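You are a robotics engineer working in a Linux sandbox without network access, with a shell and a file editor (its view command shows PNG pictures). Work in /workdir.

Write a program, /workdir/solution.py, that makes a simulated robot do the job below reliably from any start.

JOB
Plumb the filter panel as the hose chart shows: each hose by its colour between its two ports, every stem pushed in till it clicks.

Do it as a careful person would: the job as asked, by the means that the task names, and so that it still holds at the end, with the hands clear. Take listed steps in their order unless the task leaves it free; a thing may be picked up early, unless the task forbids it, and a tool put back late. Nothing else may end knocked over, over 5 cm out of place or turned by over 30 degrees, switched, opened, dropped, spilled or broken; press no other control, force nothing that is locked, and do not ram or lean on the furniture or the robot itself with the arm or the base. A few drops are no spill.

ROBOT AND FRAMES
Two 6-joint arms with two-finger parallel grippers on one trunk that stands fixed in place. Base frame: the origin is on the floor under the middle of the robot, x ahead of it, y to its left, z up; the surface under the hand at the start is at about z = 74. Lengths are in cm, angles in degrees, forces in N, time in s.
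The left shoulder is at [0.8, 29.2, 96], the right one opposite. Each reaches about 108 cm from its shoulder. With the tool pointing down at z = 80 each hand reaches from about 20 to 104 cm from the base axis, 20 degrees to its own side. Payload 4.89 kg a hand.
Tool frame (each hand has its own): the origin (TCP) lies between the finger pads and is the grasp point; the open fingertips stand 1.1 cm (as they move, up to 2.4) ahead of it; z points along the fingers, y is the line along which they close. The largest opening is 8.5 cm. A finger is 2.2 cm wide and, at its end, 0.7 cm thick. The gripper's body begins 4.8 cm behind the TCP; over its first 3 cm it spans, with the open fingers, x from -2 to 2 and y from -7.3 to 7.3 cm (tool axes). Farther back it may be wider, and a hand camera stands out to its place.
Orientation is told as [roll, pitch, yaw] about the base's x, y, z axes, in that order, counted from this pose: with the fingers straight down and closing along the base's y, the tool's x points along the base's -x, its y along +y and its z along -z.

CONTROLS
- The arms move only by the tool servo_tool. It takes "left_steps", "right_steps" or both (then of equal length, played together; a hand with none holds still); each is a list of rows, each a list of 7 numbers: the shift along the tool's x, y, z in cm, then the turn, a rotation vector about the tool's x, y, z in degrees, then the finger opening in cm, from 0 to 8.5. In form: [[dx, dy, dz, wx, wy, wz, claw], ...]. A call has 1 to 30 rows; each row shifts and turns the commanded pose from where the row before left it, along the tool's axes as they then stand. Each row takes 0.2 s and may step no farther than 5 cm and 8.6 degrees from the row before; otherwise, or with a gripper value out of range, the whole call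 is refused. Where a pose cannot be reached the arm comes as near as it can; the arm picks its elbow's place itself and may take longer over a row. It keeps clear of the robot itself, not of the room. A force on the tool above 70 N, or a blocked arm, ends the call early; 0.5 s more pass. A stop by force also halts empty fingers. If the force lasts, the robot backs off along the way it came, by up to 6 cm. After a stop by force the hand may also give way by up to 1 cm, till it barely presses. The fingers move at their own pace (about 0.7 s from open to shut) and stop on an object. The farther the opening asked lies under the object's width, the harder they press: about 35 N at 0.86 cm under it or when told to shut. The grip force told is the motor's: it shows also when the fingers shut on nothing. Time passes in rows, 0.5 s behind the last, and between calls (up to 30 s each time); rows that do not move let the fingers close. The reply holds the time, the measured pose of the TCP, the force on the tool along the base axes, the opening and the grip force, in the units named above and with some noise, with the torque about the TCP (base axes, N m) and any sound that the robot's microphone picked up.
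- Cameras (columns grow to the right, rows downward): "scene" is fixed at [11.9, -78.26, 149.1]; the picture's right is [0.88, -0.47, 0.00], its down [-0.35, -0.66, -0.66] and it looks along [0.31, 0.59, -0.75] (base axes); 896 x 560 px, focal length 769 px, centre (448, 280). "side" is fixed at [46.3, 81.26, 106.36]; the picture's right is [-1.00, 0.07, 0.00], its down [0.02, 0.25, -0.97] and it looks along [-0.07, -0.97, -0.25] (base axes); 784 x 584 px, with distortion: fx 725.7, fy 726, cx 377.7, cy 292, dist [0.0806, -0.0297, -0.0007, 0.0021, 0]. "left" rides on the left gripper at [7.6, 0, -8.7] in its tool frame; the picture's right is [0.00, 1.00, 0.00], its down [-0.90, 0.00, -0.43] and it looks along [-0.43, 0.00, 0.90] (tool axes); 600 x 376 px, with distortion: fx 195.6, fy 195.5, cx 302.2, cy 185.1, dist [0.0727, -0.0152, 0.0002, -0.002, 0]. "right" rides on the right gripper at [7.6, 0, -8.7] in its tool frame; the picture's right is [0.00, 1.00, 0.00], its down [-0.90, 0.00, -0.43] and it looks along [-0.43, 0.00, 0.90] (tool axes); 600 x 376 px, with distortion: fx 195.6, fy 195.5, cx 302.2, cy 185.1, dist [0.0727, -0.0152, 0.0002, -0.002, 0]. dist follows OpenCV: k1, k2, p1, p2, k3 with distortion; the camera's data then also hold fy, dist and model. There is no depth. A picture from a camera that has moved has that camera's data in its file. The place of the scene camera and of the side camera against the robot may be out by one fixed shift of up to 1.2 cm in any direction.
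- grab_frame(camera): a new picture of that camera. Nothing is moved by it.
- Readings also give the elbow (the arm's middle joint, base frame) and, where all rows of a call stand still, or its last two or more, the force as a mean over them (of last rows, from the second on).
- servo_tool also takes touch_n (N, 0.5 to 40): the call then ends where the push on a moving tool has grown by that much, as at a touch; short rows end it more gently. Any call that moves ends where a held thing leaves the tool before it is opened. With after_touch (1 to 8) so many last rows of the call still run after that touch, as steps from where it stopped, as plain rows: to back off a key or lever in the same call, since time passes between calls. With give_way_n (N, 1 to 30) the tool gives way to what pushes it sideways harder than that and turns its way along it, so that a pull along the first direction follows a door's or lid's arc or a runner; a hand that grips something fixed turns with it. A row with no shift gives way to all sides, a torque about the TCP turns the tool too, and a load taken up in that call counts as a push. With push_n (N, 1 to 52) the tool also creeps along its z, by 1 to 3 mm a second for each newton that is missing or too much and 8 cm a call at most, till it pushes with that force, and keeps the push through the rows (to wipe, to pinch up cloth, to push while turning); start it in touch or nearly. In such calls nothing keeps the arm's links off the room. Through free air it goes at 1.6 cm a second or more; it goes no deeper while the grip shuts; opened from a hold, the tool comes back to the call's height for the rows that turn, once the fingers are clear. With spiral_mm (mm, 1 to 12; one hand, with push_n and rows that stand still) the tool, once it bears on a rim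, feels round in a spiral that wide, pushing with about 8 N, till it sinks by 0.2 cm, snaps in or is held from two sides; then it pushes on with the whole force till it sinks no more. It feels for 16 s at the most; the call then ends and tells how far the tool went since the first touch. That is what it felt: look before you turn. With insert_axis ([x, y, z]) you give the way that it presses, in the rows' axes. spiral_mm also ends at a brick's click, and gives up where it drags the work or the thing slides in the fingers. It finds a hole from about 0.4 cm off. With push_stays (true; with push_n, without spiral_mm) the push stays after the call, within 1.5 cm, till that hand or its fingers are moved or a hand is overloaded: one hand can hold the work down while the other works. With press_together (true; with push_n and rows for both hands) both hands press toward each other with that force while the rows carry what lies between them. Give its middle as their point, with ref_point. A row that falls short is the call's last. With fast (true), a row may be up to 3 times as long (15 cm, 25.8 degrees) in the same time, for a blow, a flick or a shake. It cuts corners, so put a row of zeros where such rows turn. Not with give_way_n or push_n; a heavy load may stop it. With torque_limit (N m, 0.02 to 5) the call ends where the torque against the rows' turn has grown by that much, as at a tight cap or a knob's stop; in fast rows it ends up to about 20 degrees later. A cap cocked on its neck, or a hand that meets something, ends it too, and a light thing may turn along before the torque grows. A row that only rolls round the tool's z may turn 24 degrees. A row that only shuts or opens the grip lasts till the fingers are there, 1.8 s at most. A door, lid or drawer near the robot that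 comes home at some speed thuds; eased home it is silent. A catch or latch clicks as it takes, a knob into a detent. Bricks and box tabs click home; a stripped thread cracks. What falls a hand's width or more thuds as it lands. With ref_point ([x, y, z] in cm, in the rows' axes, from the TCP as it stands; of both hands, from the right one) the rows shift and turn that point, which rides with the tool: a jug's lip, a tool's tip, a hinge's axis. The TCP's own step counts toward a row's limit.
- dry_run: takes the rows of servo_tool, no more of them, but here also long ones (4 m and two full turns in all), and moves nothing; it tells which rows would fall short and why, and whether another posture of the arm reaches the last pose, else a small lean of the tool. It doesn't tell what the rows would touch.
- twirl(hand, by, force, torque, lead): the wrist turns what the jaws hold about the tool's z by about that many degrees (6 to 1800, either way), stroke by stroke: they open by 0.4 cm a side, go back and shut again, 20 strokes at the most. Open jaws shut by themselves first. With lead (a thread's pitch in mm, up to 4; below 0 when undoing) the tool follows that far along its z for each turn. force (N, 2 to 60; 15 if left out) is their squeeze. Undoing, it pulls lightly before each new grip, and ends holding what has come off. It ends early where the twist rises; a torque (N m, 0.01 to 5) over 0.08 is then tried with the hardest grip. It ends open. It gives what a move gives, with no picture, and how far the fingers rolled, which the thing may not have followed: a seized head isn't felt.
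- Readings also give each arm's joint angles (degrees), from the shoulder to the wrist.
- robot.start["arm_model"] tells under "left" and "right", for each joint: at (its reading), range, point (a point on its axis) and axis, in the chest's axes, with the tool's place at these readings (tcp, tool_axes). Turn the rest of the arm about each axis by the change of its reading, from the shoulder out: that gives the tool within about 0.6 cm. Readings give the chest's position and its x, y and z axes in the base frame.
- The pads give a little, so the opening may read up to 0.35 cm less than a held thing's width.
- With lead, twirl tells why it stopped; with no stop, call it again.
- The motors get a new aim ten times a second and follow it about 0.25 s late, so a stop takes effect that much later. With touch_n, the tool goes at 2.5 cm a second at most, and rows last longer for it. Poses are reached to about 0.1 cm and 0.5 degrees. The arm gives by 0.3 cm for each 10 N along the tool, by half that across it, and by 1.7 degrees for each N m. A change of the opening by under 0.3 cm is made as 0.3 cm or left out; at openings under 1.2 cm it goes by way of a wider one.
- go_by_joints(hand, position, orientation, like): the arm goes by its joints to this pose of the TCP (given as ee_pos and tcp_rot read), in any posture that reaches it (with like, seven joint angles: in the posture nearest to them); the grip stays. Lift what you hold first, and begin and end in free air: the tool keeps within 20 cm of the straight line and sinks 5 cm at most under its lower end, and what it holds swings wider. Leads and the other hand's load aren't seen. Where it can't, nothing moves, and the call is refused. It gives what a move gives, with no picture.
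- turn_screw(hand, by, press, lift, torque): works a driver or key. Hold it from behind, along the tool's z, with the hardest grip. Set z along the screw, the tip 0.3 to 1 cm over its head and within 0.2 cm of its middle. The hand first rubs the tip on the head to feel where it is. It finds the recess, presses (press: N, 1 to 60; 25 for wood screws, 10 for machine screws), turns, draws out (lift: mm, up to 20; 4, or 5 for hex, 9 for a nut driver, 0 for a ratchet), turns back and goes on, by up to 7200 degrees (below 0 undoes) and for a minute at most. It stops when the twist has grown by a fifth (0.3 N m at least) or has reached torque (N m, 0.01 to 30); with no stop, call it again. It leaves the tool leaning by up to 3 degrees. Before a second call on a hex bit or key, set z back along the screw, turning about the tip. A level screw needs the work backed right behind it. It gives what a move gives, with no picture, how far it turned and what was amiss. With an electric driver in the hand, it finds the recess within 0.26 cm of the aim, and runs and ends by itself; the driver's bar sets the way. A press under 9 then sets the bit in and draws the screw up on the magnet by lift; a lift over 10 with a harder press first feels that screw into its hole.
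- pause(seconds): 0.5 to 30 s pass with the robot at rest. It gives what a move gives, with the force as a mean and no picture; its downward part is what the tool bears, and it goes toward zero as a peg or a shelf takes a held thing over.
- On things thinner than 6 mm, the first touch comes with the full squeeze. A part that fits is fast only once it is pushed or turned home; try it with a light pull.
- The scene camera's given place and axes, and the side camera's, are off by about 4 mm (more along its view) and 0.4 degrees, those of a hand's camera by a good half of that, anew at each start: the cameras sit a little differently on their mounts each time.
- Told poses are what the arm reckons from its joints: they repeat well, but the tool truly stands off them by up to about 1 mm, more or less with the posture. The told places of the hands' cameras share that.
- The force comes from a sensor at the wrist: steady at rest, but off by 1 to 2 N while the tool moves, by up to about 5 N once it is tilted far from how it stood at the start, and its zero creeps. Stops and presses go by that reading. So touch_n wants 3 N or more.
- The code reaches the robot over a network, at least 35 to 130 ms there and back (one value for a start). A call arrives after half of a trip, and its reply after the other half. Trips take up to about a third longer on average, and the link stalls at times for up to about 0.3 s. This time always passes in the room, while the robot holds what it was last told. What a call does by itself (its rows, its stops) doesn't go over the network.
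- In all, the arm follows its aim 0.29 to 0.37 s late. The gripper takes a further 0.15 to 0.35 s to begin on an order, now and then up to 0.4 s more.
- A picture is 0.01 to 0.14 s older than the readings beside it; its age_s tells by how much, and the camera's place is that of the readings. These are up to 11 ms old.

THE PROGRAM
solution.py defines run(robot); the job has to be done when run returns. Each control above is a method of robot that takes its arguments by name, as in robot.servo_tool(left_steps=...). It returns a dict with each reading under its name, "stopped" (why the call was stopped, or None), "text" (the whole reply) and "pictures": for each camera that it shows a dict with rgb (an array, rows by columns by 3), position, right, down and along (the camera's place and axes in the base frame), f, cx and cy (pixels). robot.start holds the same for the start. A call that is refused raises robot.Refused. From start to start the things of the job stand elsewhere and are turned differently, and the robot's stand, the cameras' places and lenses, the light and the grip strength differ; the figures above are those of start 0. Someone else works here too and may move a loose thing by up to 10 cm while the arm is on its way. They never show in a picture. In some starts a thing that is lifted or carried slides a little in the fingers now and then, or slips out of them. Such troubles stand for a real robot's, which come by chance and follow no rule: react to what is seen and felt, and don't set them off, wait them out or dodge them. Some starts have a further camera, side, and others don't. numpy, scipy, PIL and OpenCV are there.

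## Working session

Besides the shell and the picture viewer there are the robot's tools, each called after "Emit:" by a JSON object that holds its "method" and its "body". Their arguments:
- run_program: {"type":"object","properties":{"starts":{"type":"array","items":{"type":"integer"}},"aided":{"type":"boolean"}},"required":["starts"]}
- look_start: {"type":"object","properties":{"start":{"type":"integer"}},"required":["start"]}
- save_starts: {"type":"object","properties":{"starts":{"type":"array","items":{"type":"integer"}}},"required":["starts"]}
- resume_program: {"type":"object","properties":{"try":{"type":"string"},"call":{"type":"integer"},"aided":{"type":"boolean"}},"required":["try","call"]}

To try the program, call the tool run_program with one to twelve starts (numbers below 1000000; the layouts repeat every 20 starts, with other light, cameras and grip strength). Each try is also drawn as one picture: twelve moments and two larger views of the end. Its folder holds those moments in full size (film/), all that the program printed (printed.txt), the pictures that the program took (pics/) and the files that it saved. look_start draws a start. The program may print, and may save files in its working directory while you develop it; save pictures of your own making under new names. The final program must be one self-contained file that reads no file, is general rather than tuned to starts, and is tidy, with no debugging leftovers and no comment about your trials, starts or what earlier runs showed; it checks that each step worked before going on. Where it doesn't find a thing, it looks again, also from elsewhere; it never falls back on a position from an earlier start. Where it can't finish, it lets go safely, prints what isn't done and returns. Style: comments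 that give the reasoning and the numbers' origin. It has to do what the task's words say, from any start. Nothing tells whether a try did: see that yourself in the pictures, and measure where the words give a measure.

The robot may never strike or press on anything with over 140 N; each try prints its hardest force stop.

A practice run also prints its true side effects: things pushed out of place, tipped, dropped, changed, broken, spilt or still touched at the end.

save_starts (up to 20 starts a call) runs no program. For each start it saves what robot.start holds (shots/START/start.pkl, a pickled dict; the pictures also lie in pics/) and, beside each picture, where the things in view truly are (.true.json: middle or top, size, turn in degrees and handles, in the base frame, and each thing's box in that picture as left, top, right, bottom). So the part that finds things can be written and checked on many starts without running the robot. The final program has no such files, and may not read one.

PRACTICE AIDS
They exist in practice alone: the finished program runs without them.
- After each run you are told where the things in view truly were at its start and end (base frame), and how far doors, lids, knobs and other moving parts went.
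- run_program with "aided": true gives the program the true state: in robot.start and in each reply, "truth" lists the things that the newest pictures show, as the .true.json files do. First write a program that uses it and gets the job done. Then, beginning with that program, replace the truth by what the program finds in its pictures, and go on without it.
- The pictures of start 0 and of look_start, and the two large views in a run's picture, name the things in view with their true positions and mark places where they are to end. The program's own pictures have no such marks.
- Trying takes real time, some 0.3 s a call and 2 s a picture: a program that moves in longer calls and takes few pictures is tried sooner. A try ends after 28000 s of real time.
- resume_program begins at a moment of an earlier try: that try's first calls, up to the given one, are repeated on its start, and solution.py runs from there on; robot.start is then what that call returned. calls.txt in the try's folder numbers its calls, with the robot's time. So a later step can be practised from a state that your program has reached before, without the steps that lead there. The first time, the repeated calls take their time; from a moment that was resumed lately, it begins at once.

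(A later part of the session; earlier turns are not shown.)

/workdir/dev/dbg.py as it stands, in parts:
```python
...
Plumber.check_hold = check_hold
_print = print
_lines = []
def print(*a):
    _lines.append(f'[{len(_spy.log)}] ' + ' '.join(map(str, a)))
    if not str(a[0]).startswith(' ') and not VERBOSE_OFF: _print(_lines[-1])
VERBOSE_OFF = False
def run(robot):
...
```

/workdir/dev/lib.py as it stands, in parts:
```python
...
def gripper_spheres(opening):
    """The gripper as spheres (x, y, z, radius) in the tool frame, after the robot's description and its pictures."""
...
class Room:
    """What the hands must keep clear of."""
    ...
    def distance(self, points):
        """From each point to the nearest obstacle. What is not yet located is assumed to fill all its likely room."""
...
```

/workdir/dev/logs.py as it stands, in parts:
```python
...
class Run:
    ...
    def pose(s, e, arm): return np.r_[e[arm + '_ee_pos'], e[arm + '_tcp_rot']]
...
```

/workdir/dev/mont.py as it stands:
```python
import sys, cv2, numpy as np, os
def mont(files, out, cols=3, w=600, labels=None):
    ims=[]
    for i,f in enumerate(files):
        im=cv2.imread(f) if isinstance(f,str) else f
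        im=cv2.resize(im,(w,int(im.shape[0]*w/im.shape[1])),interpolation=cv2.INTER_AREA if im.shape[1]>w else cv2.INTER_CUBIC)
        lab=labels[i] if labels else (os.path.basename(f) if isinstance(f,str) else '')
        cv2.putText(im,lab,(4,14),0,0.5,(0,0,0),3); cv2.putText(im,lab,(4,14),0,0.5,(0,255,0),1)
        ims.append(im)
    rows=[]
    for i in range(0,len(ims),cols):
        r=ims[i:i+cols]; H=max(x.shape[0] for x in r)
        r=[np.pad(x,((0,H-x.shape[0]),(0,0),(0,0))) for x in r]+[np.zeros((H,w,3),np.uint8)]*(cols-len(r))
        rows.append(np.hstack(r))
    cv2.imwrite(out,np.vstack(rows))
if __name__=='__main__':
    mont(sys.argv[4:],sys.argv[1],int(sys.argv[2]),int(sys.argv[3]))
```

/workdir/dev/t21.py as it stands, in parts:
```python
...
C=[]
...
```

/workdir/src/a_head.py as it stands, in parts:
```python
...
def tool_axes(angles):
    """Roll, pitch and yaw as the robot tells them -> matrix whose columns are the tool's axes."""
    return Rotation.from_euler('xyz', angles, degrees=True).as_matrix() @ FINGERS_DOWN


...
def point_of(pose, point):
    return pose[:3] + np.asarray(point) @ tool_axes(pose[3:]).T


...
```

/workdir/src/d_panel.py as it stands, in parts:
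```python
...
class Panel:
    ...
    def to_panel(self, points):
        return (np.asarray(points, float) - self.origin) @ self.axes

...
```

Emit:
{"method": "run_program", "body": {"starts": [0,2,6,9,13,3,5,7], "aided": true}}

```text
start 0: the program ran to its end; ended at 1406 s after 794 calls; force stops 0; side effects: none; picture: runs/031_start0/film.png
truly, at the start (base frame, cm): red hose middle [33.3, 30.3, 74.4]; red hose plug middle [30.8, 21.5, 74.7], turned 4.0 degrees; red hose plug middle [34.8, 21.3, 74.7], turned 173.0 degrees; yellow hose middle [40.6, 25.2, 74.4]; yellow hose plug middle [38.5, 16.3, 74.7], turned 5.0 degrees; yellow hose plug middle [42.5, 16.3, 74.7], turned 174.0 degrees; yellow hose middle [51.3, 30.3, 74.4]; yellow hose plug middle [47.6, 22.0, 74.7], turned -5.0 degrees; yellow hose plug middle [51.5, 21.2, 74.7], turned 163.0 degrees; yellow hose middle [65.6, 23.7, 74.4]; yellow hose plug middle [65.1, 14.5, 74.7], turned 15.0 degrees; yellow hose plug middle [69.0, 15.2, 74.7], turned -176.0 degrees; blue hose middle [32.4, -48.6, 74.4]; blue hose plug middle [32.4, -39.4, 74.7], turned 7.0 degrees; blue hose plug middle [36.3, -40.3, 74.7], turned 139.0 degrees; blue hose middle [47.0, -49.9, 74.4]
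truly, at the end (base frame, cm): red hose middle [44.1, 5.3, 90.3]; red hose plug middle [38.3, 7.9, 81.7], turned -144.0 degrees; red hose plug middle [49.7, 2.5, 81.7], turned -162.0 degrees; yellow hose middle [52.6, -18.0, 89.5]; yellow hose plug middle [52.7, -18.0, 79.8], turned 46.0 degrees; yellow hose plug middle [50.6, -15.5, 81.7], turned 47.0 degrees; yellow hose middle [40.7, -6.5, 89.5]; yellow hose plug middle [38.8, -4.0, 81.7], turned -149.0 degrees; yellow hose plug middle [40.6, -6.8, 79.8], turned -149.0 degrees; yellow hose middle [44.4, 0.0, 89.7]; yellow hose plug middle [50.0, -3.5, 81.7], turned -140.0 degrees; yellow hose plug middle [38.6, 1.9, 81.7], turned 142.0 degrees; blue hose middle [48.3, -18.4, 90.6]; blue hose plug middle [50.9, -21.5, 81.7], turned 25.0 degrees; blue hose plug middle [45.0, -15.8, 81.7], turned 17.0 degrees; blue hose middle [45.6, -24.3, 90.3]
[145] red hose FEED - SEDIMENT IN: the plug does not click into FEED
[272] yellow hose SEDIMENT OUT - CARBON IN: the plug does not click into SEDIMENT OUT
[389] yellow hose CARBON OUT - PUMP IN: the fingers met something before the plug
[402] yellow hose CARBON OUT - PUMP IN: the fingers met something before the plug
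[415] yellow hose CARBON OUT - PUMP IN: the fingers met something before the plug
[476] yellow hose PUMP OUT - MEMBRANE IN: the fingers met something before the plug
[491] yellow hose PUMP OUT - MEMBRANE IN: the fingers met something before the plug
[505] yellow hose PUMP OUT - MEMBRANE IN: the fingers met something before the plug
[737] black hose WASTE - DRAIN: the fingers are 0.0 cm apart, so they hold no plug
[758] black hose WASTE - DRAIN: no hose to take
[778] black hose WASTE - DRAIN: no hose to take
real 1500

start 2: the program ran to its end; ended at 1518 s after 939 calls; force stops 0; side effects: none; picture: runs/031_start2/film.png
truly, at the start (base frame, cm): red hose middle [37.4, 26.3, 74.4]; red hose plug middle [38.7, 17.3, 74.7], turned 28.0 degrees; red hose plug middle [42.5, 18.7, 74.7], turned -164.0 degrees; yellow hose middle [48.1, 25.8, 74.4]; yellow hose plug middle [46.3, 16.8, 74.7], turned 7.0 degrees; yellow hose plug middle [50.3, 16.9, 74.7], turned 176.0 degrees; yellow hose middle [55.5, 28.9, 74.4]; yellow hose plug middle [55.8, 19.8, 74.7], turned 20.0 degrees; yellow hose plug middle [59.7, 20.8, 74.7], turned -171.0 degrees; yellow hose middle [72.4, 25.9, 74.4]; yellow hose plug middle [67.1, 18.4, 74.7], turned -16.0 degrees; yellow hose plug middle [70.8, 16.9, 74.7], turned 152.0 degrees; blue hose middle [35.9, -39.0, 74.4]; blue hose plug middle [36.2, -29.9, 74.7], turned 5.0 degrees; blue hose plug middle [40.1, -30.9, 74.7], turned 139.0 degrees; blue hose middle [53.4, -48.7, 74.4]
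truly, at the end (base frame, cm): red hose middle [56.5, 5.1, 90.1]; red hose plug middle [62.1, 3.3, 81.7], turned 111.0 degrees; red hose plug middle [50.6, 8.4, 81.8], turned 168.0 degrees; yellow hose middle [56.8, 0.8, 89.8]; yellow hose plug middle [62.6, -2.7, 81.7], turned -142.0 degrees; yellow hose plug middle [51.0, 2.4, 81.7], turned 113.0 degrees; yellow hose middle [56.1, 29.1, 74.4]; yellow hose plug middle [58.3, 20.5, 74.7], turned -155.0 degrees; yellow hose plug middle [60.3, 21.1, 74.7], turned 43.0 degrees; yellow hose middle [58.0, -5.5, 89.5]; yellow hose plug middle [63.0, -8.7, 81.8], turned -22.0 degrees; yellow hose plug middle [51.5, -3.6, 81.7], turned -117.0 degrees; blue hose middle [58.6, -23.6, 90.1]; blue hose plug middle [52.8, -21.5, 81.7], turned -73.0 degrees; blue hose plug middle [64.3, -26.7, 81.7], turned -4.0 degrees; blue hose middle [61.2, -17.7, 90.6]
[259] yellow hose CARBON OUT - PUMP IN: the plug does not click into PUMP IN
[311] yellow hose CARBON OUT - PUMP IN: the plug does not click into PUMP IN
[363] yellow hose PUMP OUT - MEMBRANE IN: no hose to take
[383] yellow hose PUMP OUT - MEMBRANE IN: no hose to take
[403] yellow hose PUMP OUT - MEMBRANE IN: no hose to take
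[468] blue hose PURE - METER IN: the plug does not click into PURE
[610] blue hose METER OUT - TANK: the plug does not click into TANK
[678] blue hose METER OUT - TANK: the plug does not click into TANK
[837] black hose WASTE - DRAIN: the plug does not click into DRAIN
real 1803

start 6: the program ran to its end; ended at 913 s after 605 calls; force stops 0; side effects: none; picture: runs/031_start6/film.png
truly, at the start (base frame, cm): red hose middle [31.1, 35.1, 74.4]; red hose plug middle [27.1, 26.9, 74.7], turned -7.0 degrees; red hose plug middle [31.0, 25.9, 74.7], turned 162.0 degrees; yellow hose middle [40.4, 35.0, 74.4]; yellow hose plug middle [38.0, 26.2, 74.7], turned 3.0 degrees; yellow hose plug middle [42.0, 26.0, 74.7], turned 172.0 degrees; yellow hose middle [50.2, 33.2, 74.4]; yellow hose plug middle [47.5, 24.5, 74.7], turned 1.0 degrees; yellow hose plug middle [51.4, 24.1, 74.7], turned 169.0 degrees; yellow hose middle [68.2, 29.6, 74.4]; yellow hose plug middle [66.8, 20.6, 74.7], turned 10.0 degrees; yellow hose plug middle [70.8, 20.9, 74.7], turned 178.0 degrees; blue hose middle [37.0, -42.5, 74.4]; blue hose plug middle [31.5, -35.2, 74.7], turned 44.0 degrees; blue hose plug middle [35.1, -33.6, 74.7], turned 178.0 degrees; blue hose middle [44.1, -40.9, 74.4]
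truly, at the end (base frame, cm): red hose middle [39.8, 10.0, 90.3]; red hose plug middle [33.6, 11.5, 81.7], turned -86.0 degrees; red hose plug middle [45.8, 8.0, 81.7], turned -100.0 degrees; yellow hose middle [38.0, -2.7, 89.5]; yellow hose plug middle [36.1, -0.2, 81.7], turned -151.0 degrees; yellow hose plug middle [37.9, -2.8, 79.9], turned -151.0 degrees; yellow hose middle [43.1, -7.2, 89.5]; yellow hose plug middle [37.4, -6.1, 81.7], turned -7.0 degrees; yellow hose plug middle [49.5, -9.6, 81.7], turned 67.0 degrees; yellow hose middle [40.9, 4.7, 89.7]; yellow hose plug middle [47.0, 2.1, 81.7], turned -129.0 degrees; yellow hose plug middle [34.9, 5.6, 81.7], turned 136.0 degrees; blue hose middle [45.8, -19.3, 90.1]; blue hose plug middle [52.1, -21.3, 81.7], turned 141.0 degrees; blue hose plug middle [39.9, -17.8, 81.7], turned 136.0 degrees; blue hose middle [47.5, -12.7, 90.5]
[87] red hose FEED - SEDIMENT IN: the plug does not click into FEED
[291] yellow hose CARBON OUT - PUMP IN: the fingers met something before the plug
[304] yellow hose CARBON OUT - PUMP IN: the fingers met something before the plug
[317] yellow hose CARBON OUT - PUMP IN: the fingers met something before the plug
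[549] black hose WASTE - DRAIN: no hose to take
[569] black hose WASTE - DRAIN: no hose to take
[589] black hose WASTE - DRAIN: no hose to take
real 991

start 9: the program ran to its end; ended at 1228 s after 754 calls; force stops 0; side effects: none; picture: runs/031_start9/film.png
truly, at the start (base frame, cm): red hose middle [42.8, 45.8, 74.4]; red hose plug middle [43.2, 36.7, 74.7], turned 22.0 degrees; red hose plug middle [47.1, 37.8, 74.7], turned -169.0 degrees; yellow hose middle [54.0, 45.8, 74.4]; yellow hose plug middle [52.7, 36.8, 74.7], turned 10.0 degrees; yellow hose plug middle [56.6, 37.0, 74.7], turned 178.0 degrees; yellow hose middle [64.5, 43.5, 74.4]; yellow hose plug middle [62.5, 34.6, 74.7], turned 6.0 degrees; yellow hose plug middle [66.5, 34.6, 74.7], turned 174.0 degrees; yellow hose middle [85.5, 33.0, 74.4]; yellow hose plug middle [81.2, 25.0, 74.7], turned -10.0 degrees; yellow hose plug middle [85.0, 23.8, 74.7], turned 158.0 degrees; blue hose middle [41.8, -30.5, 74.4]; blue hose plug middle [42.6, -21.4, 74.7], turned 1.0 degrees; blue hose plug middle [46.5, -22.6, 74.7], turned 133.0 degrees; blue hose middle [55.8, -30.6, 74.4]
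truly, at the end (base frame, cm): red hose middle [65.8, 19.6, 90.2]; red hose plug middle [60.8, 23.3, 81.7], turned -49.0 degrees; red hose plug middle [71.0, 15.9, 81.7], turned -86.0 degrees; yellow hose middle [63.8, 2.5, 89.6]; yellow hose plug middle [68.7, -1.9, 81.7], turned -145.0 degrees; yellow hose plug middle [58.4, 5.4, 81.7], turned 143.0 degrees; yellow hose middle [57.3, 8.9, 89.5]; yellow hose plug middle [59.1, 11.4, 81.7], turned 136.0 degrees; yellow hose plug middle [57.3, 8.9, 79.8], turned 136.0 degrees; yellow hose middle [65.7, 14.2, 90.1]; yellow hose plug middle [70.2, 10.0, 81.7], turned -148.0 degrees; yellow hose plug middle [60.1, 17.3, 82.4], turned 116.0 degrees; blue hose middle [62.2, -9.5, 90.0]; blue hose plug middle [56.8, -6.4, 81.7], turned -84.0 degrees; blue hose plug middle [67.1, -13.8, 81.7], turned -6.0 degrees; blue hose middle [66.0, -3.9, 89.9]
[185] yellow hose SEDIMENT OUT - CARBON IN: the fingers met something before the plug
[197] yellow hose SEDIMENT OUT - CARBON IN: the hanging plug cannot be reached
[221] yellow hose SEDIMENT OUT - CARBON IN: the fingers are 0.0 cm apart, so they hold no plug
[292] yellow hose CARBON OUT - PUMP IN: the fingers met something before the plug
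[317] yellow hose CARBON OUT - PUMP IN: the fingers met something before the plug
[342] yellow hose CARBON OUT - PUMP IN: the fingers met something before the plug
[405] yellow hose PUMP OUT - MEMBRANE IN: the plug does not click into MEMBRANE IN
[702] black hose WASTE - DRAIN: the fingers met something before the plug
[717] black hose WASTE - DRAIN: the fingers are 0.0 cm apart, so they hold no plug
[738] black hose WASTE - DRAIN: the hanging plug cannot be reached
real 1314

start 13: the program ran to its end; ended at 1090 s after 678 calls; force stops 0; side effects: none; picture: runs/031_start13/film.png
truly, at the start (base frame, cm): red hose middle [62.4, 38.2, 74.4]; red hose plug middle [59.1, 29.7, 74.7], turned -2.0 degrees; red hose plug middle [63.1, 29.1, 74.7], turned 167.0 degrees; yellow hose middle [73.3, 38.9, 74.4]; yellow hose plug middle [68.9, 30.9, 74.7], turned -10.0 degrees; yellow hose plug middle [72.8, 29.8, 74.7], turned 159.0 degrees; yellow hose middle [79.7, 36.6, 74.4]; yellow hose plug middle [77.8, 27.8, 74.7], turned 177.0 degrees; yellow hose plug middle [81.8, 27.6, 74.7], turned 174.0 degrees; yellow hose middle [86.7, 40.1, 74.4]; yellow hose plug middle [86.6, 30.9, 74.7], turned 17.0 degrees; yellow hose plug middle [90.5, 31.9, 74.7], turned -172.0 degrees; blue hose middle [59.9, -36.9, 74.4]; blue hose plug middle [57.0, -28.3, 74.7], turned 26.0 degrees; blue hose plug middle [60.9, -27.9, 74.7], turned 157.0 degrees; blue hose middle [75.6, -37.6, 74.4]
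truly, at the end (base frame, cm): red hose middle [81.9, 14.4, 90.0]; red hose plug middle [76.6, 18.5, 81.7], turned 117.0 degrees; red hose plug middle [86.1, 10.2, 81.7], turned 162.0 degrees; yellow hose middle [81.0, 8.9, 89.3]; yellow hose plug middle [84.8, 4.4, 81.7], turned -48.0 degrees; yellow hose plug middle [75.3, 12.6, 81.7], turned -141.0 degrees; yellow hose middle [79.6, 3.0, 89.3]; yellow hose plug middle [83.5, -1.5, 81.7], turned -59.0 degrees; yellow hose plug middle [74.0, 6.7, 81.7], turned -139.0 degrees; yellow hose middle [85.8, -10.0, 89.8]; yellow hose plug middle [82.3, -7.4, 82.4], turned -136.0 degrees; yellow hose plug middle [85.8, -10.3, 80.1], turned -135.0 degrees; blue hose middle [72.3, -18.3, 77.3]; blue hose plug middle [76.8, -25.5, 75.0], turned 35.0 degrees; blue hose plug middle [78.7, -24.0, 75.0], turned 47.0 degrees; blue hose middle [79.3, -9.7, 90.5]
[259] yellow hose CARBON OUT - PUMP IN: the plug does not click into PUMP IN
[358] yellow hose PUMP OUT - MEMBRANE IN: the fingers met something before the plug
[378] yellow hose PUMP OUT - MEMBRANE IN: no hose to take
[398] yellow hose PUMP OUT - MEMBRANE IN: no hose to take
[542] blue hose METER OUT - TANK: the fingers met something before the plug
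[562] blue hose METER OUT - TANK: no hose to take
[582] blue hose METER OUT - TANK: no hose to take
real 1290

start 3: the program ran to its end; ended at 1817 s after 1030 calls; force stops 0; side effects: none; picture: runs/031_start3/film.png
truly, at the start (base frame, cm): red hose middle [37.0, 34.2, 74.4]; red hose plug middle [39.8, 25.5, 74.7], turned 37.0 degrees; red hose plug middle [43.2, 27.6, 74.7], turned -154.0 degrees; yellow hose middle [46.5, 35.0, 74.4]; yellow hose plug middle [48.4, 26.1, 74.7], turned 31.0 degrees; yellow hose plug middle [52.1, 27.8, 74.7], turned -161.0 degrees; yellow hose middle [59.8, 31.4, 74.4]; yellow hose plug middle [57.5, 22.5, 74.7], turned 4.0 degrees; yellow hose plug middle [61.5, 22.4, 74.7], turned 173.0 degrees; yellow hose middle [68.5, 34.4, 74.4]; yellow hose plug middle [66.2, 25.5, 74.7], turned 4.0 degrees; yellow hose plug middle [70.2, 25.4, 74.7], turned 172.0 degrees; blue hose middle [46.8, -39.9, 74.4]; blue hose plug middle [42.3, -31.8, 74.7], turned 177.0 degrees; blue hose plug middle [46.0, -30.9, 74.7], turned -164.0 degrees; blue hose middle [54.4, -44.6, 74.7]
truly, at the end (base frame, cm): red hose middle [37.8, 34.2, 74.9]; red hose plug middle [45.2, 29.9, 74.7], turned -112.0 degrees; red hose plug middle [43.9, 28.0, 74.8], turned -112.0 degrees; yellow hose middle [55.7, 0.0, 89.5]; yellow hose plug middle [60.6, -3.2, 81.7], turned -13.0 degrees; yellow hose plug middle [49.2, 2.3, 81.7], turned -124.0 degrees; yellow hose middle [55.1, -5.5, 89.8]; yellow hose plug middle [60.8, -9.2, 81.7], turned -141.0 degrees; yellow hose plug middle [49.4, -3.7, 81.7], turned 111.0 degrees; yellow hose middle [54.7, 5.5, 90.2]; yellow hose plug middle [49.0, 8.3, 81.7], turned -152.0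 degrees; yellow hose plug middle [60.3, 2.8, 81.7], turned 152.0 degrees; blue hose middle [58.5, -11.5, 89.8]; blue hose plug middle [55.3, -9.5, 81.7], turned -53.0 degrees; blue hose plug middle [61.0, -15.2, 81.7], turned 60.0 degrees; blue hose middle [55.6, -18.4, 90.2]
[89] red hose FEED - SEDIMENT IN: the plug does not click into FEED
[178] red hose FEED - SEDIMENT IN: the plug does not click into FEED
[267] red hose FEED - SEDIMENT IN: the plug does not click into FEED
[415] yellow hose CARBON OUT - PUMP IN: the plug does not click into CARBON OUT
[483] yellow hose CARBON OUT - PUMP IN: the plug does not click into CARBON OUT
[659] yellow hose PUMP OUT - MEMBRANE IN: the plug does not click into PUMP OUT
[787] blue hose PURE - METER IN: the plug does not click into PURE
[911] blue hose METER OUT - TANK: the plug does not click into METER OUT
real 2132

start 5: the program ran to its end; ended at 1791 s after 1029 calls; force stops 0; side effects: none; picture: runs/031_start5/film.png
truly, at the start (base frame, cm): red hose middle [35.6, 29.4, 74.4]; red hose plug middle [38.1, 20.7, 74.7], turned -154.0 degrees; red hose plug middle [41.6, 22.6, 74.7], turned -154.0 degrees; yellow hose middle [49.2, 29.3, 74.4]; yellow hose plug middle [46.1, 20.7, 74.7], turned -1.0 degrees; yellow hose plug middle [50.1, 20.2, 74.7], turned 167.0 degrees; yellow hose middle [70.7, 18.7, 75.0]; yellow hose plug middle [69.0, 10.0, 74.7], turned 0.0 degrees; yellow hose plug middle [73.0, 9.8, 74.7], turned -177.0 degrees; yellow hose middle [70.0, 27.6, 74.4]; yellow hose plug middle [68.9, 18.6, 74.7], turned 9.0 degrees; yellow hose plug middle [72.9, 19.0, 74.7], turned 2.0 degrees; blue hose middle [41.3, -45.3, 74.4]; blue hose plug middle [41.2, -36.2, 74.7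], turned 8.0 degrees; blue hose plug middle [45.1, -37.0, 74.7], turned 140.0 degrees; blue hose middle [51.4, -46.3, 74.4]
truly, at the end (base frame, cm): red hose middle [36.1, 30.2, 74.4]; red hose plug middle [35.5, 20.7, 74.7], turned 10.0 degrees; red hose plug middle [41.4, 22.4, 74.7], turned -161.0 degrees; yellow hose middle [52.6, -0.6, 89.6]; yellow hose plug middle [45.8, 1.3, 81.7], turned 77.0 degrees; yellow hose plug middle [57.4, -3.7, 81.7], turned -174.0 degrees; yellow hose middle [45.2, -5.9, 85.0]; yellow hose plug middle [49.2, -7.3, 77.4], turned 128.0 degrees; yellow hose plug middle [41.5, -7.7, 76.1], turned 123.0 degrees; yellow hose middle [52.9, -6.5, 89.4]; yellow hose plug middle [57.9, -9.7, 81.8], turned -16.0 degrees; yellow hose plug middle [46.3, -4.6, 81.7], turned -126.0 degrees; blue hose middle [56.8, -29.4, 89.5]; blue hose plug middle [59.4, -27.6, 81.7], turned 135.0 degrees; blue hose plug middle [57.0, -29.5, 79.9], turned 135.0 degrees; blue hose middle [53.5, -19.1, 89.5]
[76] red hose FEED - SEDIMENT IN: the fingers are 2.2 cm apart, so they hold no plug
[147] red hose FEED - SEDIMENT IN: the plug does not click into FEED
[216] red hose FEED - SEDIMENT IN: the plug does not click into FEED
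[286] yellow hose SEDIMENT OUT - CARBON IN: the plug does not click into SEDIMENT OUT
[523] yellow hose PUMP OUT - MEMBRANE IN: no hose to take
[543] yellow hose PUMP OUT - MEMBRANE IN: no hose to take
[563] yellow hose PUMP OUT - MEMBRANE IN: no hose to take
[687] blue hose PURE - METER IN: the plug does not click into METER IN
[701] blue hose PURE - METER IN: the hanging plug cannot be reached
[735] blue hose PURE - METER IN: the fingers are 0.0 cm apart, so they hold no plug
[830] blue hose METER OUT - TANK: the plug does not click into METER OUT
[885] blue hose METER OUT - TANK: the plug does not click into METER OUT
[939] blue hose METER OUT - TANK: the plug does not click into METER OUT
real 2115

start 7: the program ran to its end; ended at 1412 s after 824 calls; force stops 0; side effects: none; picture: runs/031_start7/film.png
truly, at the start (base frame, cm): red hose middle [48.7, 50.1, 74.4]; red hose plug middle [51.0, 41.3, 74.7], turned 38.0 degrees; red hose plug middle [54.6, 43.1, 74.7], turned 175.0 degrees; yellow hose middle [55.8, 38.3, 74.4]; yellow hose plug middle [51.1, 30.3, 74.7], turned 7.0 degrees; yellow hose plug middle [55.0, 30.7, 74.7], turned -175.0 degrees; yellow hose middle [67.5, 50.0, 74.4]; yellow hose plug middle [65.7, 41.1, 74.7], turned 7.0 degrees; yellow hose plug middle [69.7, 41.2, 74.7], turned 176.0 degrees; yellow hose middle [77.4, 49.8, 74.4]; yellow hose plug middle [78.3, 40.7, 74.7], turned 24.0 degrees; yellow hose plug middle [82.1, 42.0, 74.7], turned -167.0 degrees; blue hose middle [54.7, -20.4, 74.4]; blue hose plug middle [52.5, -11.5, 74.7], turned 20.0 degrees; blue hose plug middle [56.5, -11.4, 74.7], turned 152.0 degrees; blue hose middle [62.2, -25.1, 74.4]
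truly, at the end (base frame, cm): red hose middle [69.5, 26.4, 90.2]; red hose plug middle [63.9, 29.3, 81.7], turned -67.0 degrees; red hose plug middle [75.0, 23.3, 81.7], turned -84.0 degrees; yellow hose middle [66.1, 22.8, 88.3]; yellow hose plug middle [64.6, 25.8, 79.4], turned -127.0 degrees; yellow hose plug middle [63.9, 23.3, 81.7], turned -123.0 degrees; yellow hose middle [67.2, 50.2, 74.4]; yellow hose plug middle [65.9, 41.1, 74.7], turned 21.0 degrees; yellow hose plug middle [69.8, 41.5, 74.7], turned 33.0 degrees; yellow hose middle [69.5, 9.3, 89.7]; yellow hose plug middle [75.0, 5.3, 81.7], turned -133.0 degrees; yellow hose plug middle [63.9, 11.3, 81.7], turned 119.0 degrees; blue hose middle [69.5, -3.2, 90.2]; blue hose plug middle [74.9, -6.7, 81.7], turned 117.0 degrees; blue hose plug middle [63.8, -0.7, 81.8], turned 94.0 degrees; blue hose middle [72.2, 2.7, 90.5]
[185] yellow hose SEDIMENT OUT - CARBON IN: the hanging plug cannot be reached
[209] yellow hose SEDIMENT OUT - CARBON IN: the fingers met something before the plug
[232] yellow hose SEDIMENT OUT - CARBON IN: the fingers met something before the plug
[296] yellow hose CARBON OUT - PUMP IN: the plug does not click into CARBON OUT
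[365] yellow hose CARBON OUT - PUMP IN: the plug does not click into CARBON OUT
[433] yellow hose CARBON OUT - PUMP IN: the plug does not click into CARBON OUT
[764] black hose WASTE - DRAIN: the plug does not click into WASTE
real 1688
```

```bash
cd /workdir/dev; sed -i 's/^VERBOSE_OFF = False/VERBOSE_OFF = True/' dbg.py; python3 seats.py -a 031_start6 | cut -c1-330; python3 logs.py 031_start6 49 66 | cut -c1-200
```

```text
031_start6 grip 29.6 clicks 11 t 912.5
  50 l A (-0.1 -0.0 +0.0 90°) (-0.2 -0.1 +0.1 1°) r[-0.19 33.] s[-0.02 0.04 -0.31] r[1.e-02 4.e+01] s[0.02 0.01 -0.3] r[0.06 26.] s[-0.01 -0. -0.37] r[-3.0e-02 4.7e+01] s[0.01 0.04 -0.28] f[0.28 -0.95 -1.14] r[-1.05 19.] s[-0.01 0.04 0.52] f[-0.19 0.77 -0.73] !87 the plug does not click into FEED
 116 l A (-0.2 -0.3 +0.0 90°) (-0.2 -0.4 +0.0 1°) r[-0.22 33.] s[0.06 -0.12 -0.2] f[0.09 -0.11 -1.09] p[-0.01 0.01 -1.6]*
 146 l B (-0.2 -0.1 -0.0 10°) (-0.2 -0.2 -0.1 1°) r[-0.16 33.] s[0.05 -0. -0.07] f[-0.01 0.14 -1.08] p[0.01 -0. -1.62]*
 183 l A (-0.2 -0.0 +0.0 90°) (-0.2 -0.1 +0.1 1°) r[-0.24 33.] s[-0.01 0.03 -0.08] f[-0.04 0.12 -1.07] p[0.04 0.01 -1.61]*
 217 r B (-0.1 -0.0 +0.0 10°) (-0.1 +0.1 +0.0 7°) r[-0.1 33.] s[0.01 0.14 -0.18] f[-0.01 0.21 -0.52] r[-3.e-02 4.e+01] s[0.05 0.04 -0.28] f[0.04 0.03 -1.05] p[0.01 0.03 -1.59]*
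 262 l A (-0.1 +0.0 +0.1 90°) (-0.1 +0.0 +0.1 1°) r[-0.11 33.] s[-0.03 0.03 -0.22] f[-0.06 0.07 -1.06] p[0.09 -0. -1.61]* !291 the fingers met something before the plug !304 the fingers met something before the plug !317 the fingers met something before the plug
 341 l A (-0.2 -0.1 +0.0 90°) (-0.1 +0.0 -0.1 1°) r[-0.19 33.] s[0. 0. -0.06] f[-0.05 0.12 -1.07] p[-0.02 -0.01 -1.59]*
 376 r B (-0.1 +0.0 +0.1 10°) (-0.0 +0.1 -0.0 2°) r[-2.0e-02 3.3e+01] s[-0.02 0.06 -0.26] f[-0.08 0.06 -1.04] p[0.02 0.07 -1.62]*
 415 r A (-) (-) r[3.0e-02 3.3e+01] s[-0.01 0.05 -0.23] f[-0.02 0.02 -1.] p[-0.09 0.06 -1.64]*
 445 r B (-) (-) r[-0.07 33.] s[-0.06 0.1 -0.21] f[-0.1 0.13 -0.99] p[0.03 0.02 -1.6]*
 485 r A (+0.1 -0.0 -0.0 90°) (+0.1 -0.0 +0.1 2°) r[0.12 33.] s[0.01 0.03 -0.23] f[-0.22 0.18 -1.11] p[-0.02 -0.05 -1.88]*
 517 r B (-0.0 +0.0 +0.0 13°) (-0.1 +0.0 +0.1 1°) r[-0.11 33.] s[-0.07 0.02 -0.17] f[-0.12 -0.02 -1.09] p[-0.01 0.02 -1.58]* !549 no hose to take !569 no hose to take !589 no hose to take
49 t_end/pick/reach_for_plug/grip l 1  t=65.8 [27.75 28.86 76.42  0.1  57.   75.9 ] F [-3. -1.  4.] w 1.44  
50 reach_for_plug/check_hold/look 058_left.png []
51 first_end l 4  t=67.4 [27.7  28.84 85.43  0.1  57.   75.9 ] F [-3. -0.  4.] w 1.44  
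52 first_end/check_hold/look 060_left.png [([27.2, 26.8, 83.7], 90)]
54 first_end/go l 18  t=71.9 [ 34.05   9.75  91.55  -0.3  -32.7  102.3 ] F [ 1.  0. -2.] w 1.44  
55 first_end/seat/look 064_left.png [([33.6, 11.5, 89.5], 1), ([36.2, 12.2, 87.8], 11)]
56 first_end/seat/touch_down l 4  t=73.5 [ 33.38   9.52  86.59  -0.1  -33.2  102.2 ] F [ 1.  0. -1.] w 1.44  
57 first_end/seat/touch_down l 18 {'touch_n': 5} t=76.8 [ 33.37   9.57  85.33   0.4  -33.1  101.9 ] F [1. 0. 0.] w 1.44  ): the force on the tool changed by as much as was asked; the commanded pose no
58 first_end/seat/lift_out l 2  t=77.9 [ 33.35   9.58  86.36   0.4  -33.   101.9 ] F [ 1.  0. -1.] w 1.44  
59 first_end/seat/touch_down l 1  t=78.9 [ 34.06   9.77  86.35  -0.1  -33.1  102.8 ] F [ 1. -1. -1.] w 1.44  
60 first_end/seat/touch_down l 20 {'touch_n': 5} t=82.1 [ 34.01   9.72  85.01   0.1  -33.5  102.2 ] F [-0.  0. -1.] w 1.44  ): the force on the tool changed by as much as was asked; the commanded pose
61 first_end/seat/lift_out l 3  t=83.5 [ 34.08   9.7   86.35   0.   -33.   102.2 ] F [ 0. -0. -1.] w 1.44  
62 first_end/seat/touch_down l 1  t=84.4 [ 33.45   9.13  86.11  -0.2  -40.   102.3 ] F [ 1. -0. -2.] w 1.44  
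63 first_end/seat/touch_down l 17 {'touch_n': 5} t=87.2 [ 33.48   9.13  85.11  -0.2  -40.   102.3 ] F [ 1.  0. -0.] w 1.44  ): the force on the tool changed by as much as was asked; the commanded pose
64 first_end/seat/lift_out l 2  t=88.3 [ 33.44   9.12  86.08  -0.2  -39.9  102.3 ] F [ 1.  0. -2.] w 1.44  
65 first_end/seat/touch_down l 1  t=89.3 [ 34.19   9.33  86.16   0.5  -39.8  102.  ] F [ 1.  0. -1.] w 1.44  
66 first_end/seat/touch_down l 21 {'touch_n': 5} t=92.8 [ 34.11   9.28  84.81  -0.1  -40.   102.3 ] F [ 0. -0. -1.] w 1.44  ): the force on the tool changed by as much as was asked; the commanded pose
```

```bash
cd /workdir/dev; sed -i "s/^_print = print$/np.set_printoptions(suppress=True, linewidth=200)\n_print = print/" dbg.py; cat > t28.py <<'E'
from logs import *
import sys
for name in sys.argv[1:]:
    r=Run(name); print(name)
    for i,e in enumerate(r.log):
        if e['call']=='servo_tool' and e['chain'].endswith('reach_for_plug') and e['stopped']:
            h=[k for k in e['args'] if k.endswith('_steps')][0][:-6]
            print('  ',e['n'],e['chain'][:-15],h,r.pose(e,h).round(1),np.round(e[h+'_ft_force']),len(e['args'][h+'_steps']),e['stopped'][:18],[k for k in e if 'leant' in k])
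E
python3 t28.py 031_start0 031_start6 031_start9 031_start13 031_start7; python3 seats.py -a 031_start0 031_start9 031_start13 031_start2| grep -o "([^)]*°) r\[[^]]*\] s\[[^]]*\] f\[[^]]*\]" | awk '{print}' | head -60
```

```text
031_start0
   389 second_end left [ 39.4 -12.   82.7   8.4 -37.2  70.4] [-2.  0.  2.] 14 stopped in row 7 ( []
   402 second_end left [ 39.4 -12.   82.6  11.3 -36.9  67.3] [-1. -1.  2.] 12 stopped in row 6 ( []
   415 second_end left [ 39.4 -11.7  82.6  12.  -36.2  65.9] [-2.  0.  2.] 13 stopped in row 8 ( []
   476 second_end right [ 54.7 -19.8  82.   -1.3 -42.7 142.4] [ 3. -3.  2.] 14 stopped in row 13  []
   491 second_end right [ 54.9 -21.1  82.    0.1 -44.1 128.3] [ 3. -3.  3.] 13 stopped in row 10  []
   505 second_end right [ 54.9 -20.9  82.1   1.1 -43.4 128.5] [ 4. -2.  4.] 13 stopped in row 11  []
031_start6
   114 first_end/pick left [27.6 28.9 76.7  0.  57.2 72.2] [-4. -1.  5.] 11 stopped in row 11  []
   291 second_end left [ 37.7  -8.2  82.2   6.6 -42.5  80.7] [ 2.  1. -1.] 13 stopped in row 7 ( []
   304 second_end left [ 37.6  -7.9  82.3   6.  -42.7  80.1] [ 2.  0. -1.] 12 stopped in row 7 ( []
   317 second_end left [ 37.7  -7.9  82.3   7.8 -41.8  78.4] [2. 0. 2.] 13 stopped in row 8 ( []
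031_start9
   292 second_end left [ 55.    8.3  81.8   9.  -42.    2.7] [ 0. -2.  2.] 13 stopped in row 13  []
   317 second_end left [ 55.    8.3  81.8   7.1 -43.9   6.3] [ 1. -1.  3.] 13 stopped in row 13  []
   342 second_end left [ 55.    8.4  81.7   6.6 -43.6   5.1] [ 0. -1.  3.] 14 stopped in row 14  []
031_start13
031_start7
   209 second_end left [ 60.4  26.7  81.3  11.2 -45.7 -24.9] [-0. -2. -2.] 18 stopped in row 14  []
   232 second_end left [ 60.4  26.7  81.4  11.1 -44.6 -25.3] [ 0. -1. -1.] 17 stopped in row 15  []
(-0.2 -0.1 +0.0 0°) r[-0.21 33.] s[0. 0. -0.04] f[0.05 0.15 -1.06]
(-0.1 +0.1 -0.0 1°) r[-0.12 33.] s[0.08 0.02 -0.27] f[0.07 0.03 -1.06]
(-0.0 +0.1 -0.0 2°) r[-0.05 33.] s[0.08 -0. -0.01] f[0.18 0.2 -1.07]
(-0.0 -0.1 +0.0 0°) r[-0.08 33.] s[0.07 0. -0.16] f[0.07 -0.01 -1.04]
(-0.1 -0.0 -0.1 1°) r[-0.11 33.] s[-0.09 0.08 -0.27] f[0.01 0.13 -1.08]
(-0.3 -0.3 +0.0 1°) r[-0.25 33.] s[-0. -0.03 0.01] f[0.26 0.14 -1.08]
(-0.2 -0.1 -0.1 0°) r[-0.21 33.] s[0. 0.02 -0.24] f[-0.01 0.04 -1.06]
(-0.1 -0.0 +0.0 3°) r[-0.13 33.] s[0.04 -0.03 -0.18] f[0.07 -0. -1.1]
(-0.0 +0.1 -0.0 1°) r[-0.07 33.] s[0.06 0.12 -0.27] f[0.04 0.1 -1.07]
(+0.0 -0.1 -0.1 0°) r[3.0e-02 3.3e+01] s[0.09 -0.01 -0.01] f[-0.13 -0.07 -1.11]
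(-0.0 +0.0 +0.0 1°) r[-0.06 33.] s[-0.06 0.01 -0.23] f[0.01 -0. -1.06]
(-0.2 -0.2 -0.0 1°) r[-0.26 33.] s[0.06 0.02 -0.01] f[-0.32 -0.04 -1.08]
(+0.1 +0.1 -0.1 2°) r[0.06 33.] s[0.11 -0.15 -0.27] f[0. 0.06 -1.1]
(-0.2 -0.0 +0.0 0°) r[-0.24 33.] s[0.08 0.02 -0.25] f[0.1 -0.02 -1.06]
(-0.1 +0.1 +0.1 0°) r[-0.05 33.] s[0.12 0.02 -0.28] f[0.13 0. -1.07]
(-0.1 -0.1 +0.0 0°) r[-0.13 33.] s[0.01 -0.11 -0.29] f[0.04 -0.13 -1.09]
(+0.0 -0.1 +0.0 0°) r[3.0e-02 3.3e+01] s[0.02 -0.05 -0.12] f[-0.02 -0.1 -1.05]
(-0.2 -0.0 +0.0 1°) r[-0.21 45.] s[-0.01 0.09 -0.22] f[-0.03 0.09 -1.03]
(-0.1 -0.1 -0.0 1°) r[-0.23 33.] s[-0.06 -0.03 0.03] f[0.15 0.1 -1.07]
(-0.1 -0.2 -0.1 1°) r[-0.2 33.] s[-0.01 0.01 -0.13] f[-0.07 0.06 -1.06]
(-0.1 -0.1 -0.0 1°) r[-0.09 33.] s[-0.02 -0.01 -0.23] f[-0.04 0.01 -1.1]
(-0.2 -0.1 +0.0 1°) r[-0.21 33.] s[-0.01 0.03 -0.25] f[-0.02 0.04 -1.04]
(-0.3 +0.0 -0.0 0°) r[-0.39 33.] s[0.01 0.07 -0.16] f[0. 0.14 -1.04]
(-0.2 -0.2 -0.1 1°) r[-0.3 33.] s[-0.04 -0. -0.16] f[-0.13 0.02 -1.08]
```

```bash
cd /workdir/dev; cat > t29.py <<'E'
from logs import *
ims=[]
for name,n in (('031_start0',389),('031_start0',476),('031_start0',491),('031_start6',291),('031_start9',292),('031_start7',209)):
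    r=Run(name); e=r.log[n-1]; h=[k for k in e['args'] if k.endswith('_steps')][0][:-6]
    pose=r.pose(e,h); room=Room([]); room.panel=r.P; room.chart=r.chart
    S=gripper_spheres(3.0); C=point_of(pose,S[:,:3]); g=room.distance(C)-S[:,3]; k=np.argsort(g)[:2]
    pic=[p for p in r.pics if p['n']<n][-1]
    T=[t for t in pic['truth'] if 'plug' in t['name'] and np.linalg.norm(np.array(t['centre'])-pose[:3])<8]
    A=tool_axes(pose[3:])
    print(name,n,g[k].round(2),S[k].round(2).tolist(),r.P.to_panel(C[k[0]]).round(1),[((np.array(t['centre'])-pose[:3])@A).round(1).tolist() for t in T], e[h+'_ft_torque'],e[h+'_ft_force'])
    ims.append(cv2.resize(cv2.imread(pic['file'])[60:376,150:450],None,fx=1.5,fy=1.5,interpolation=cv2.INTER_CUBIC))
cv2.imwrite('../v/a.png',np.vstack([np.hstack(ims[:3]),np.hstack(ims[3:])]))
E
python3 t29.py
```

```text
031_start0 389 [0.5  0.62] [[0.75, 1.85, 1.89, 0.35], [-0.75, 1.85, 1.89, 0.35]] [-7.2 -0.8 -0.3] [[-2.5, -0.2, 5.5]] [0.09, 0.01, -0.07] [-2.2, 0.5, 2.3]
031_start0 476 [0.65 0.76] [[-0.75, 1.85, 1.89, 0.35], [0.75, 1.85, 1.89, 0.35]] [  6.9 -10.7  -0.1] [[-0.5, 0.0, 3.4], [-4.1, -0.8, 4.2]] [0.26, 0.09, -0.14] [3.0, -2.7, 2.2]
031_start0 491 [0.49 0.64] [[-0.75, 1.85, 1.89, 0.35], [0.75, 1.85, 1.89, 0.35]] [  7.1 -11.3  -0. ] [[-1.1, -0.0, 4.2], [-4.8, -0.1, 5.1]] [0.21, 0.14, -0.09] [2.6, -3.1, 3.1]
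031_start6 291 [0.64 0.68] [[-0.75, 1.85, 1.89, 0.35], [0.75, 1.85, 1.89, 0.35]] [-7.2  0.2  0.3] [[-2.4, 0.1, 5.5]] [0.1, 0.14, 0.25] [1.7, 0.7, -0.6]
031_start9 292 [0.48 0.82] [[-0.75, -1.85, 1.89, 0.35], [0.75, -1.85, 1.89, 0.35]] [-7.1  1.2 -0.6] [[-3.1, 2.4, 3.3], [-0.3, -0.1, 3.0]] [0.2, 0.1, 0.23] [0.1, -1.8, 2.3]
031_start7 209 [0.28 0.66] [[-0.75, 1.85, 1.89, 0.35], [0.75, 1.85, 1.89, 0.35]] [-6.6 16.7 -0.4] [[-1.8, 3.5, 2.0], [-1.6, -0.0, 4.3], [-3.5, -2.2, 2.6]] [0.16, -0.17, 0.09] [-0.1, -1.5, -1.6]
```

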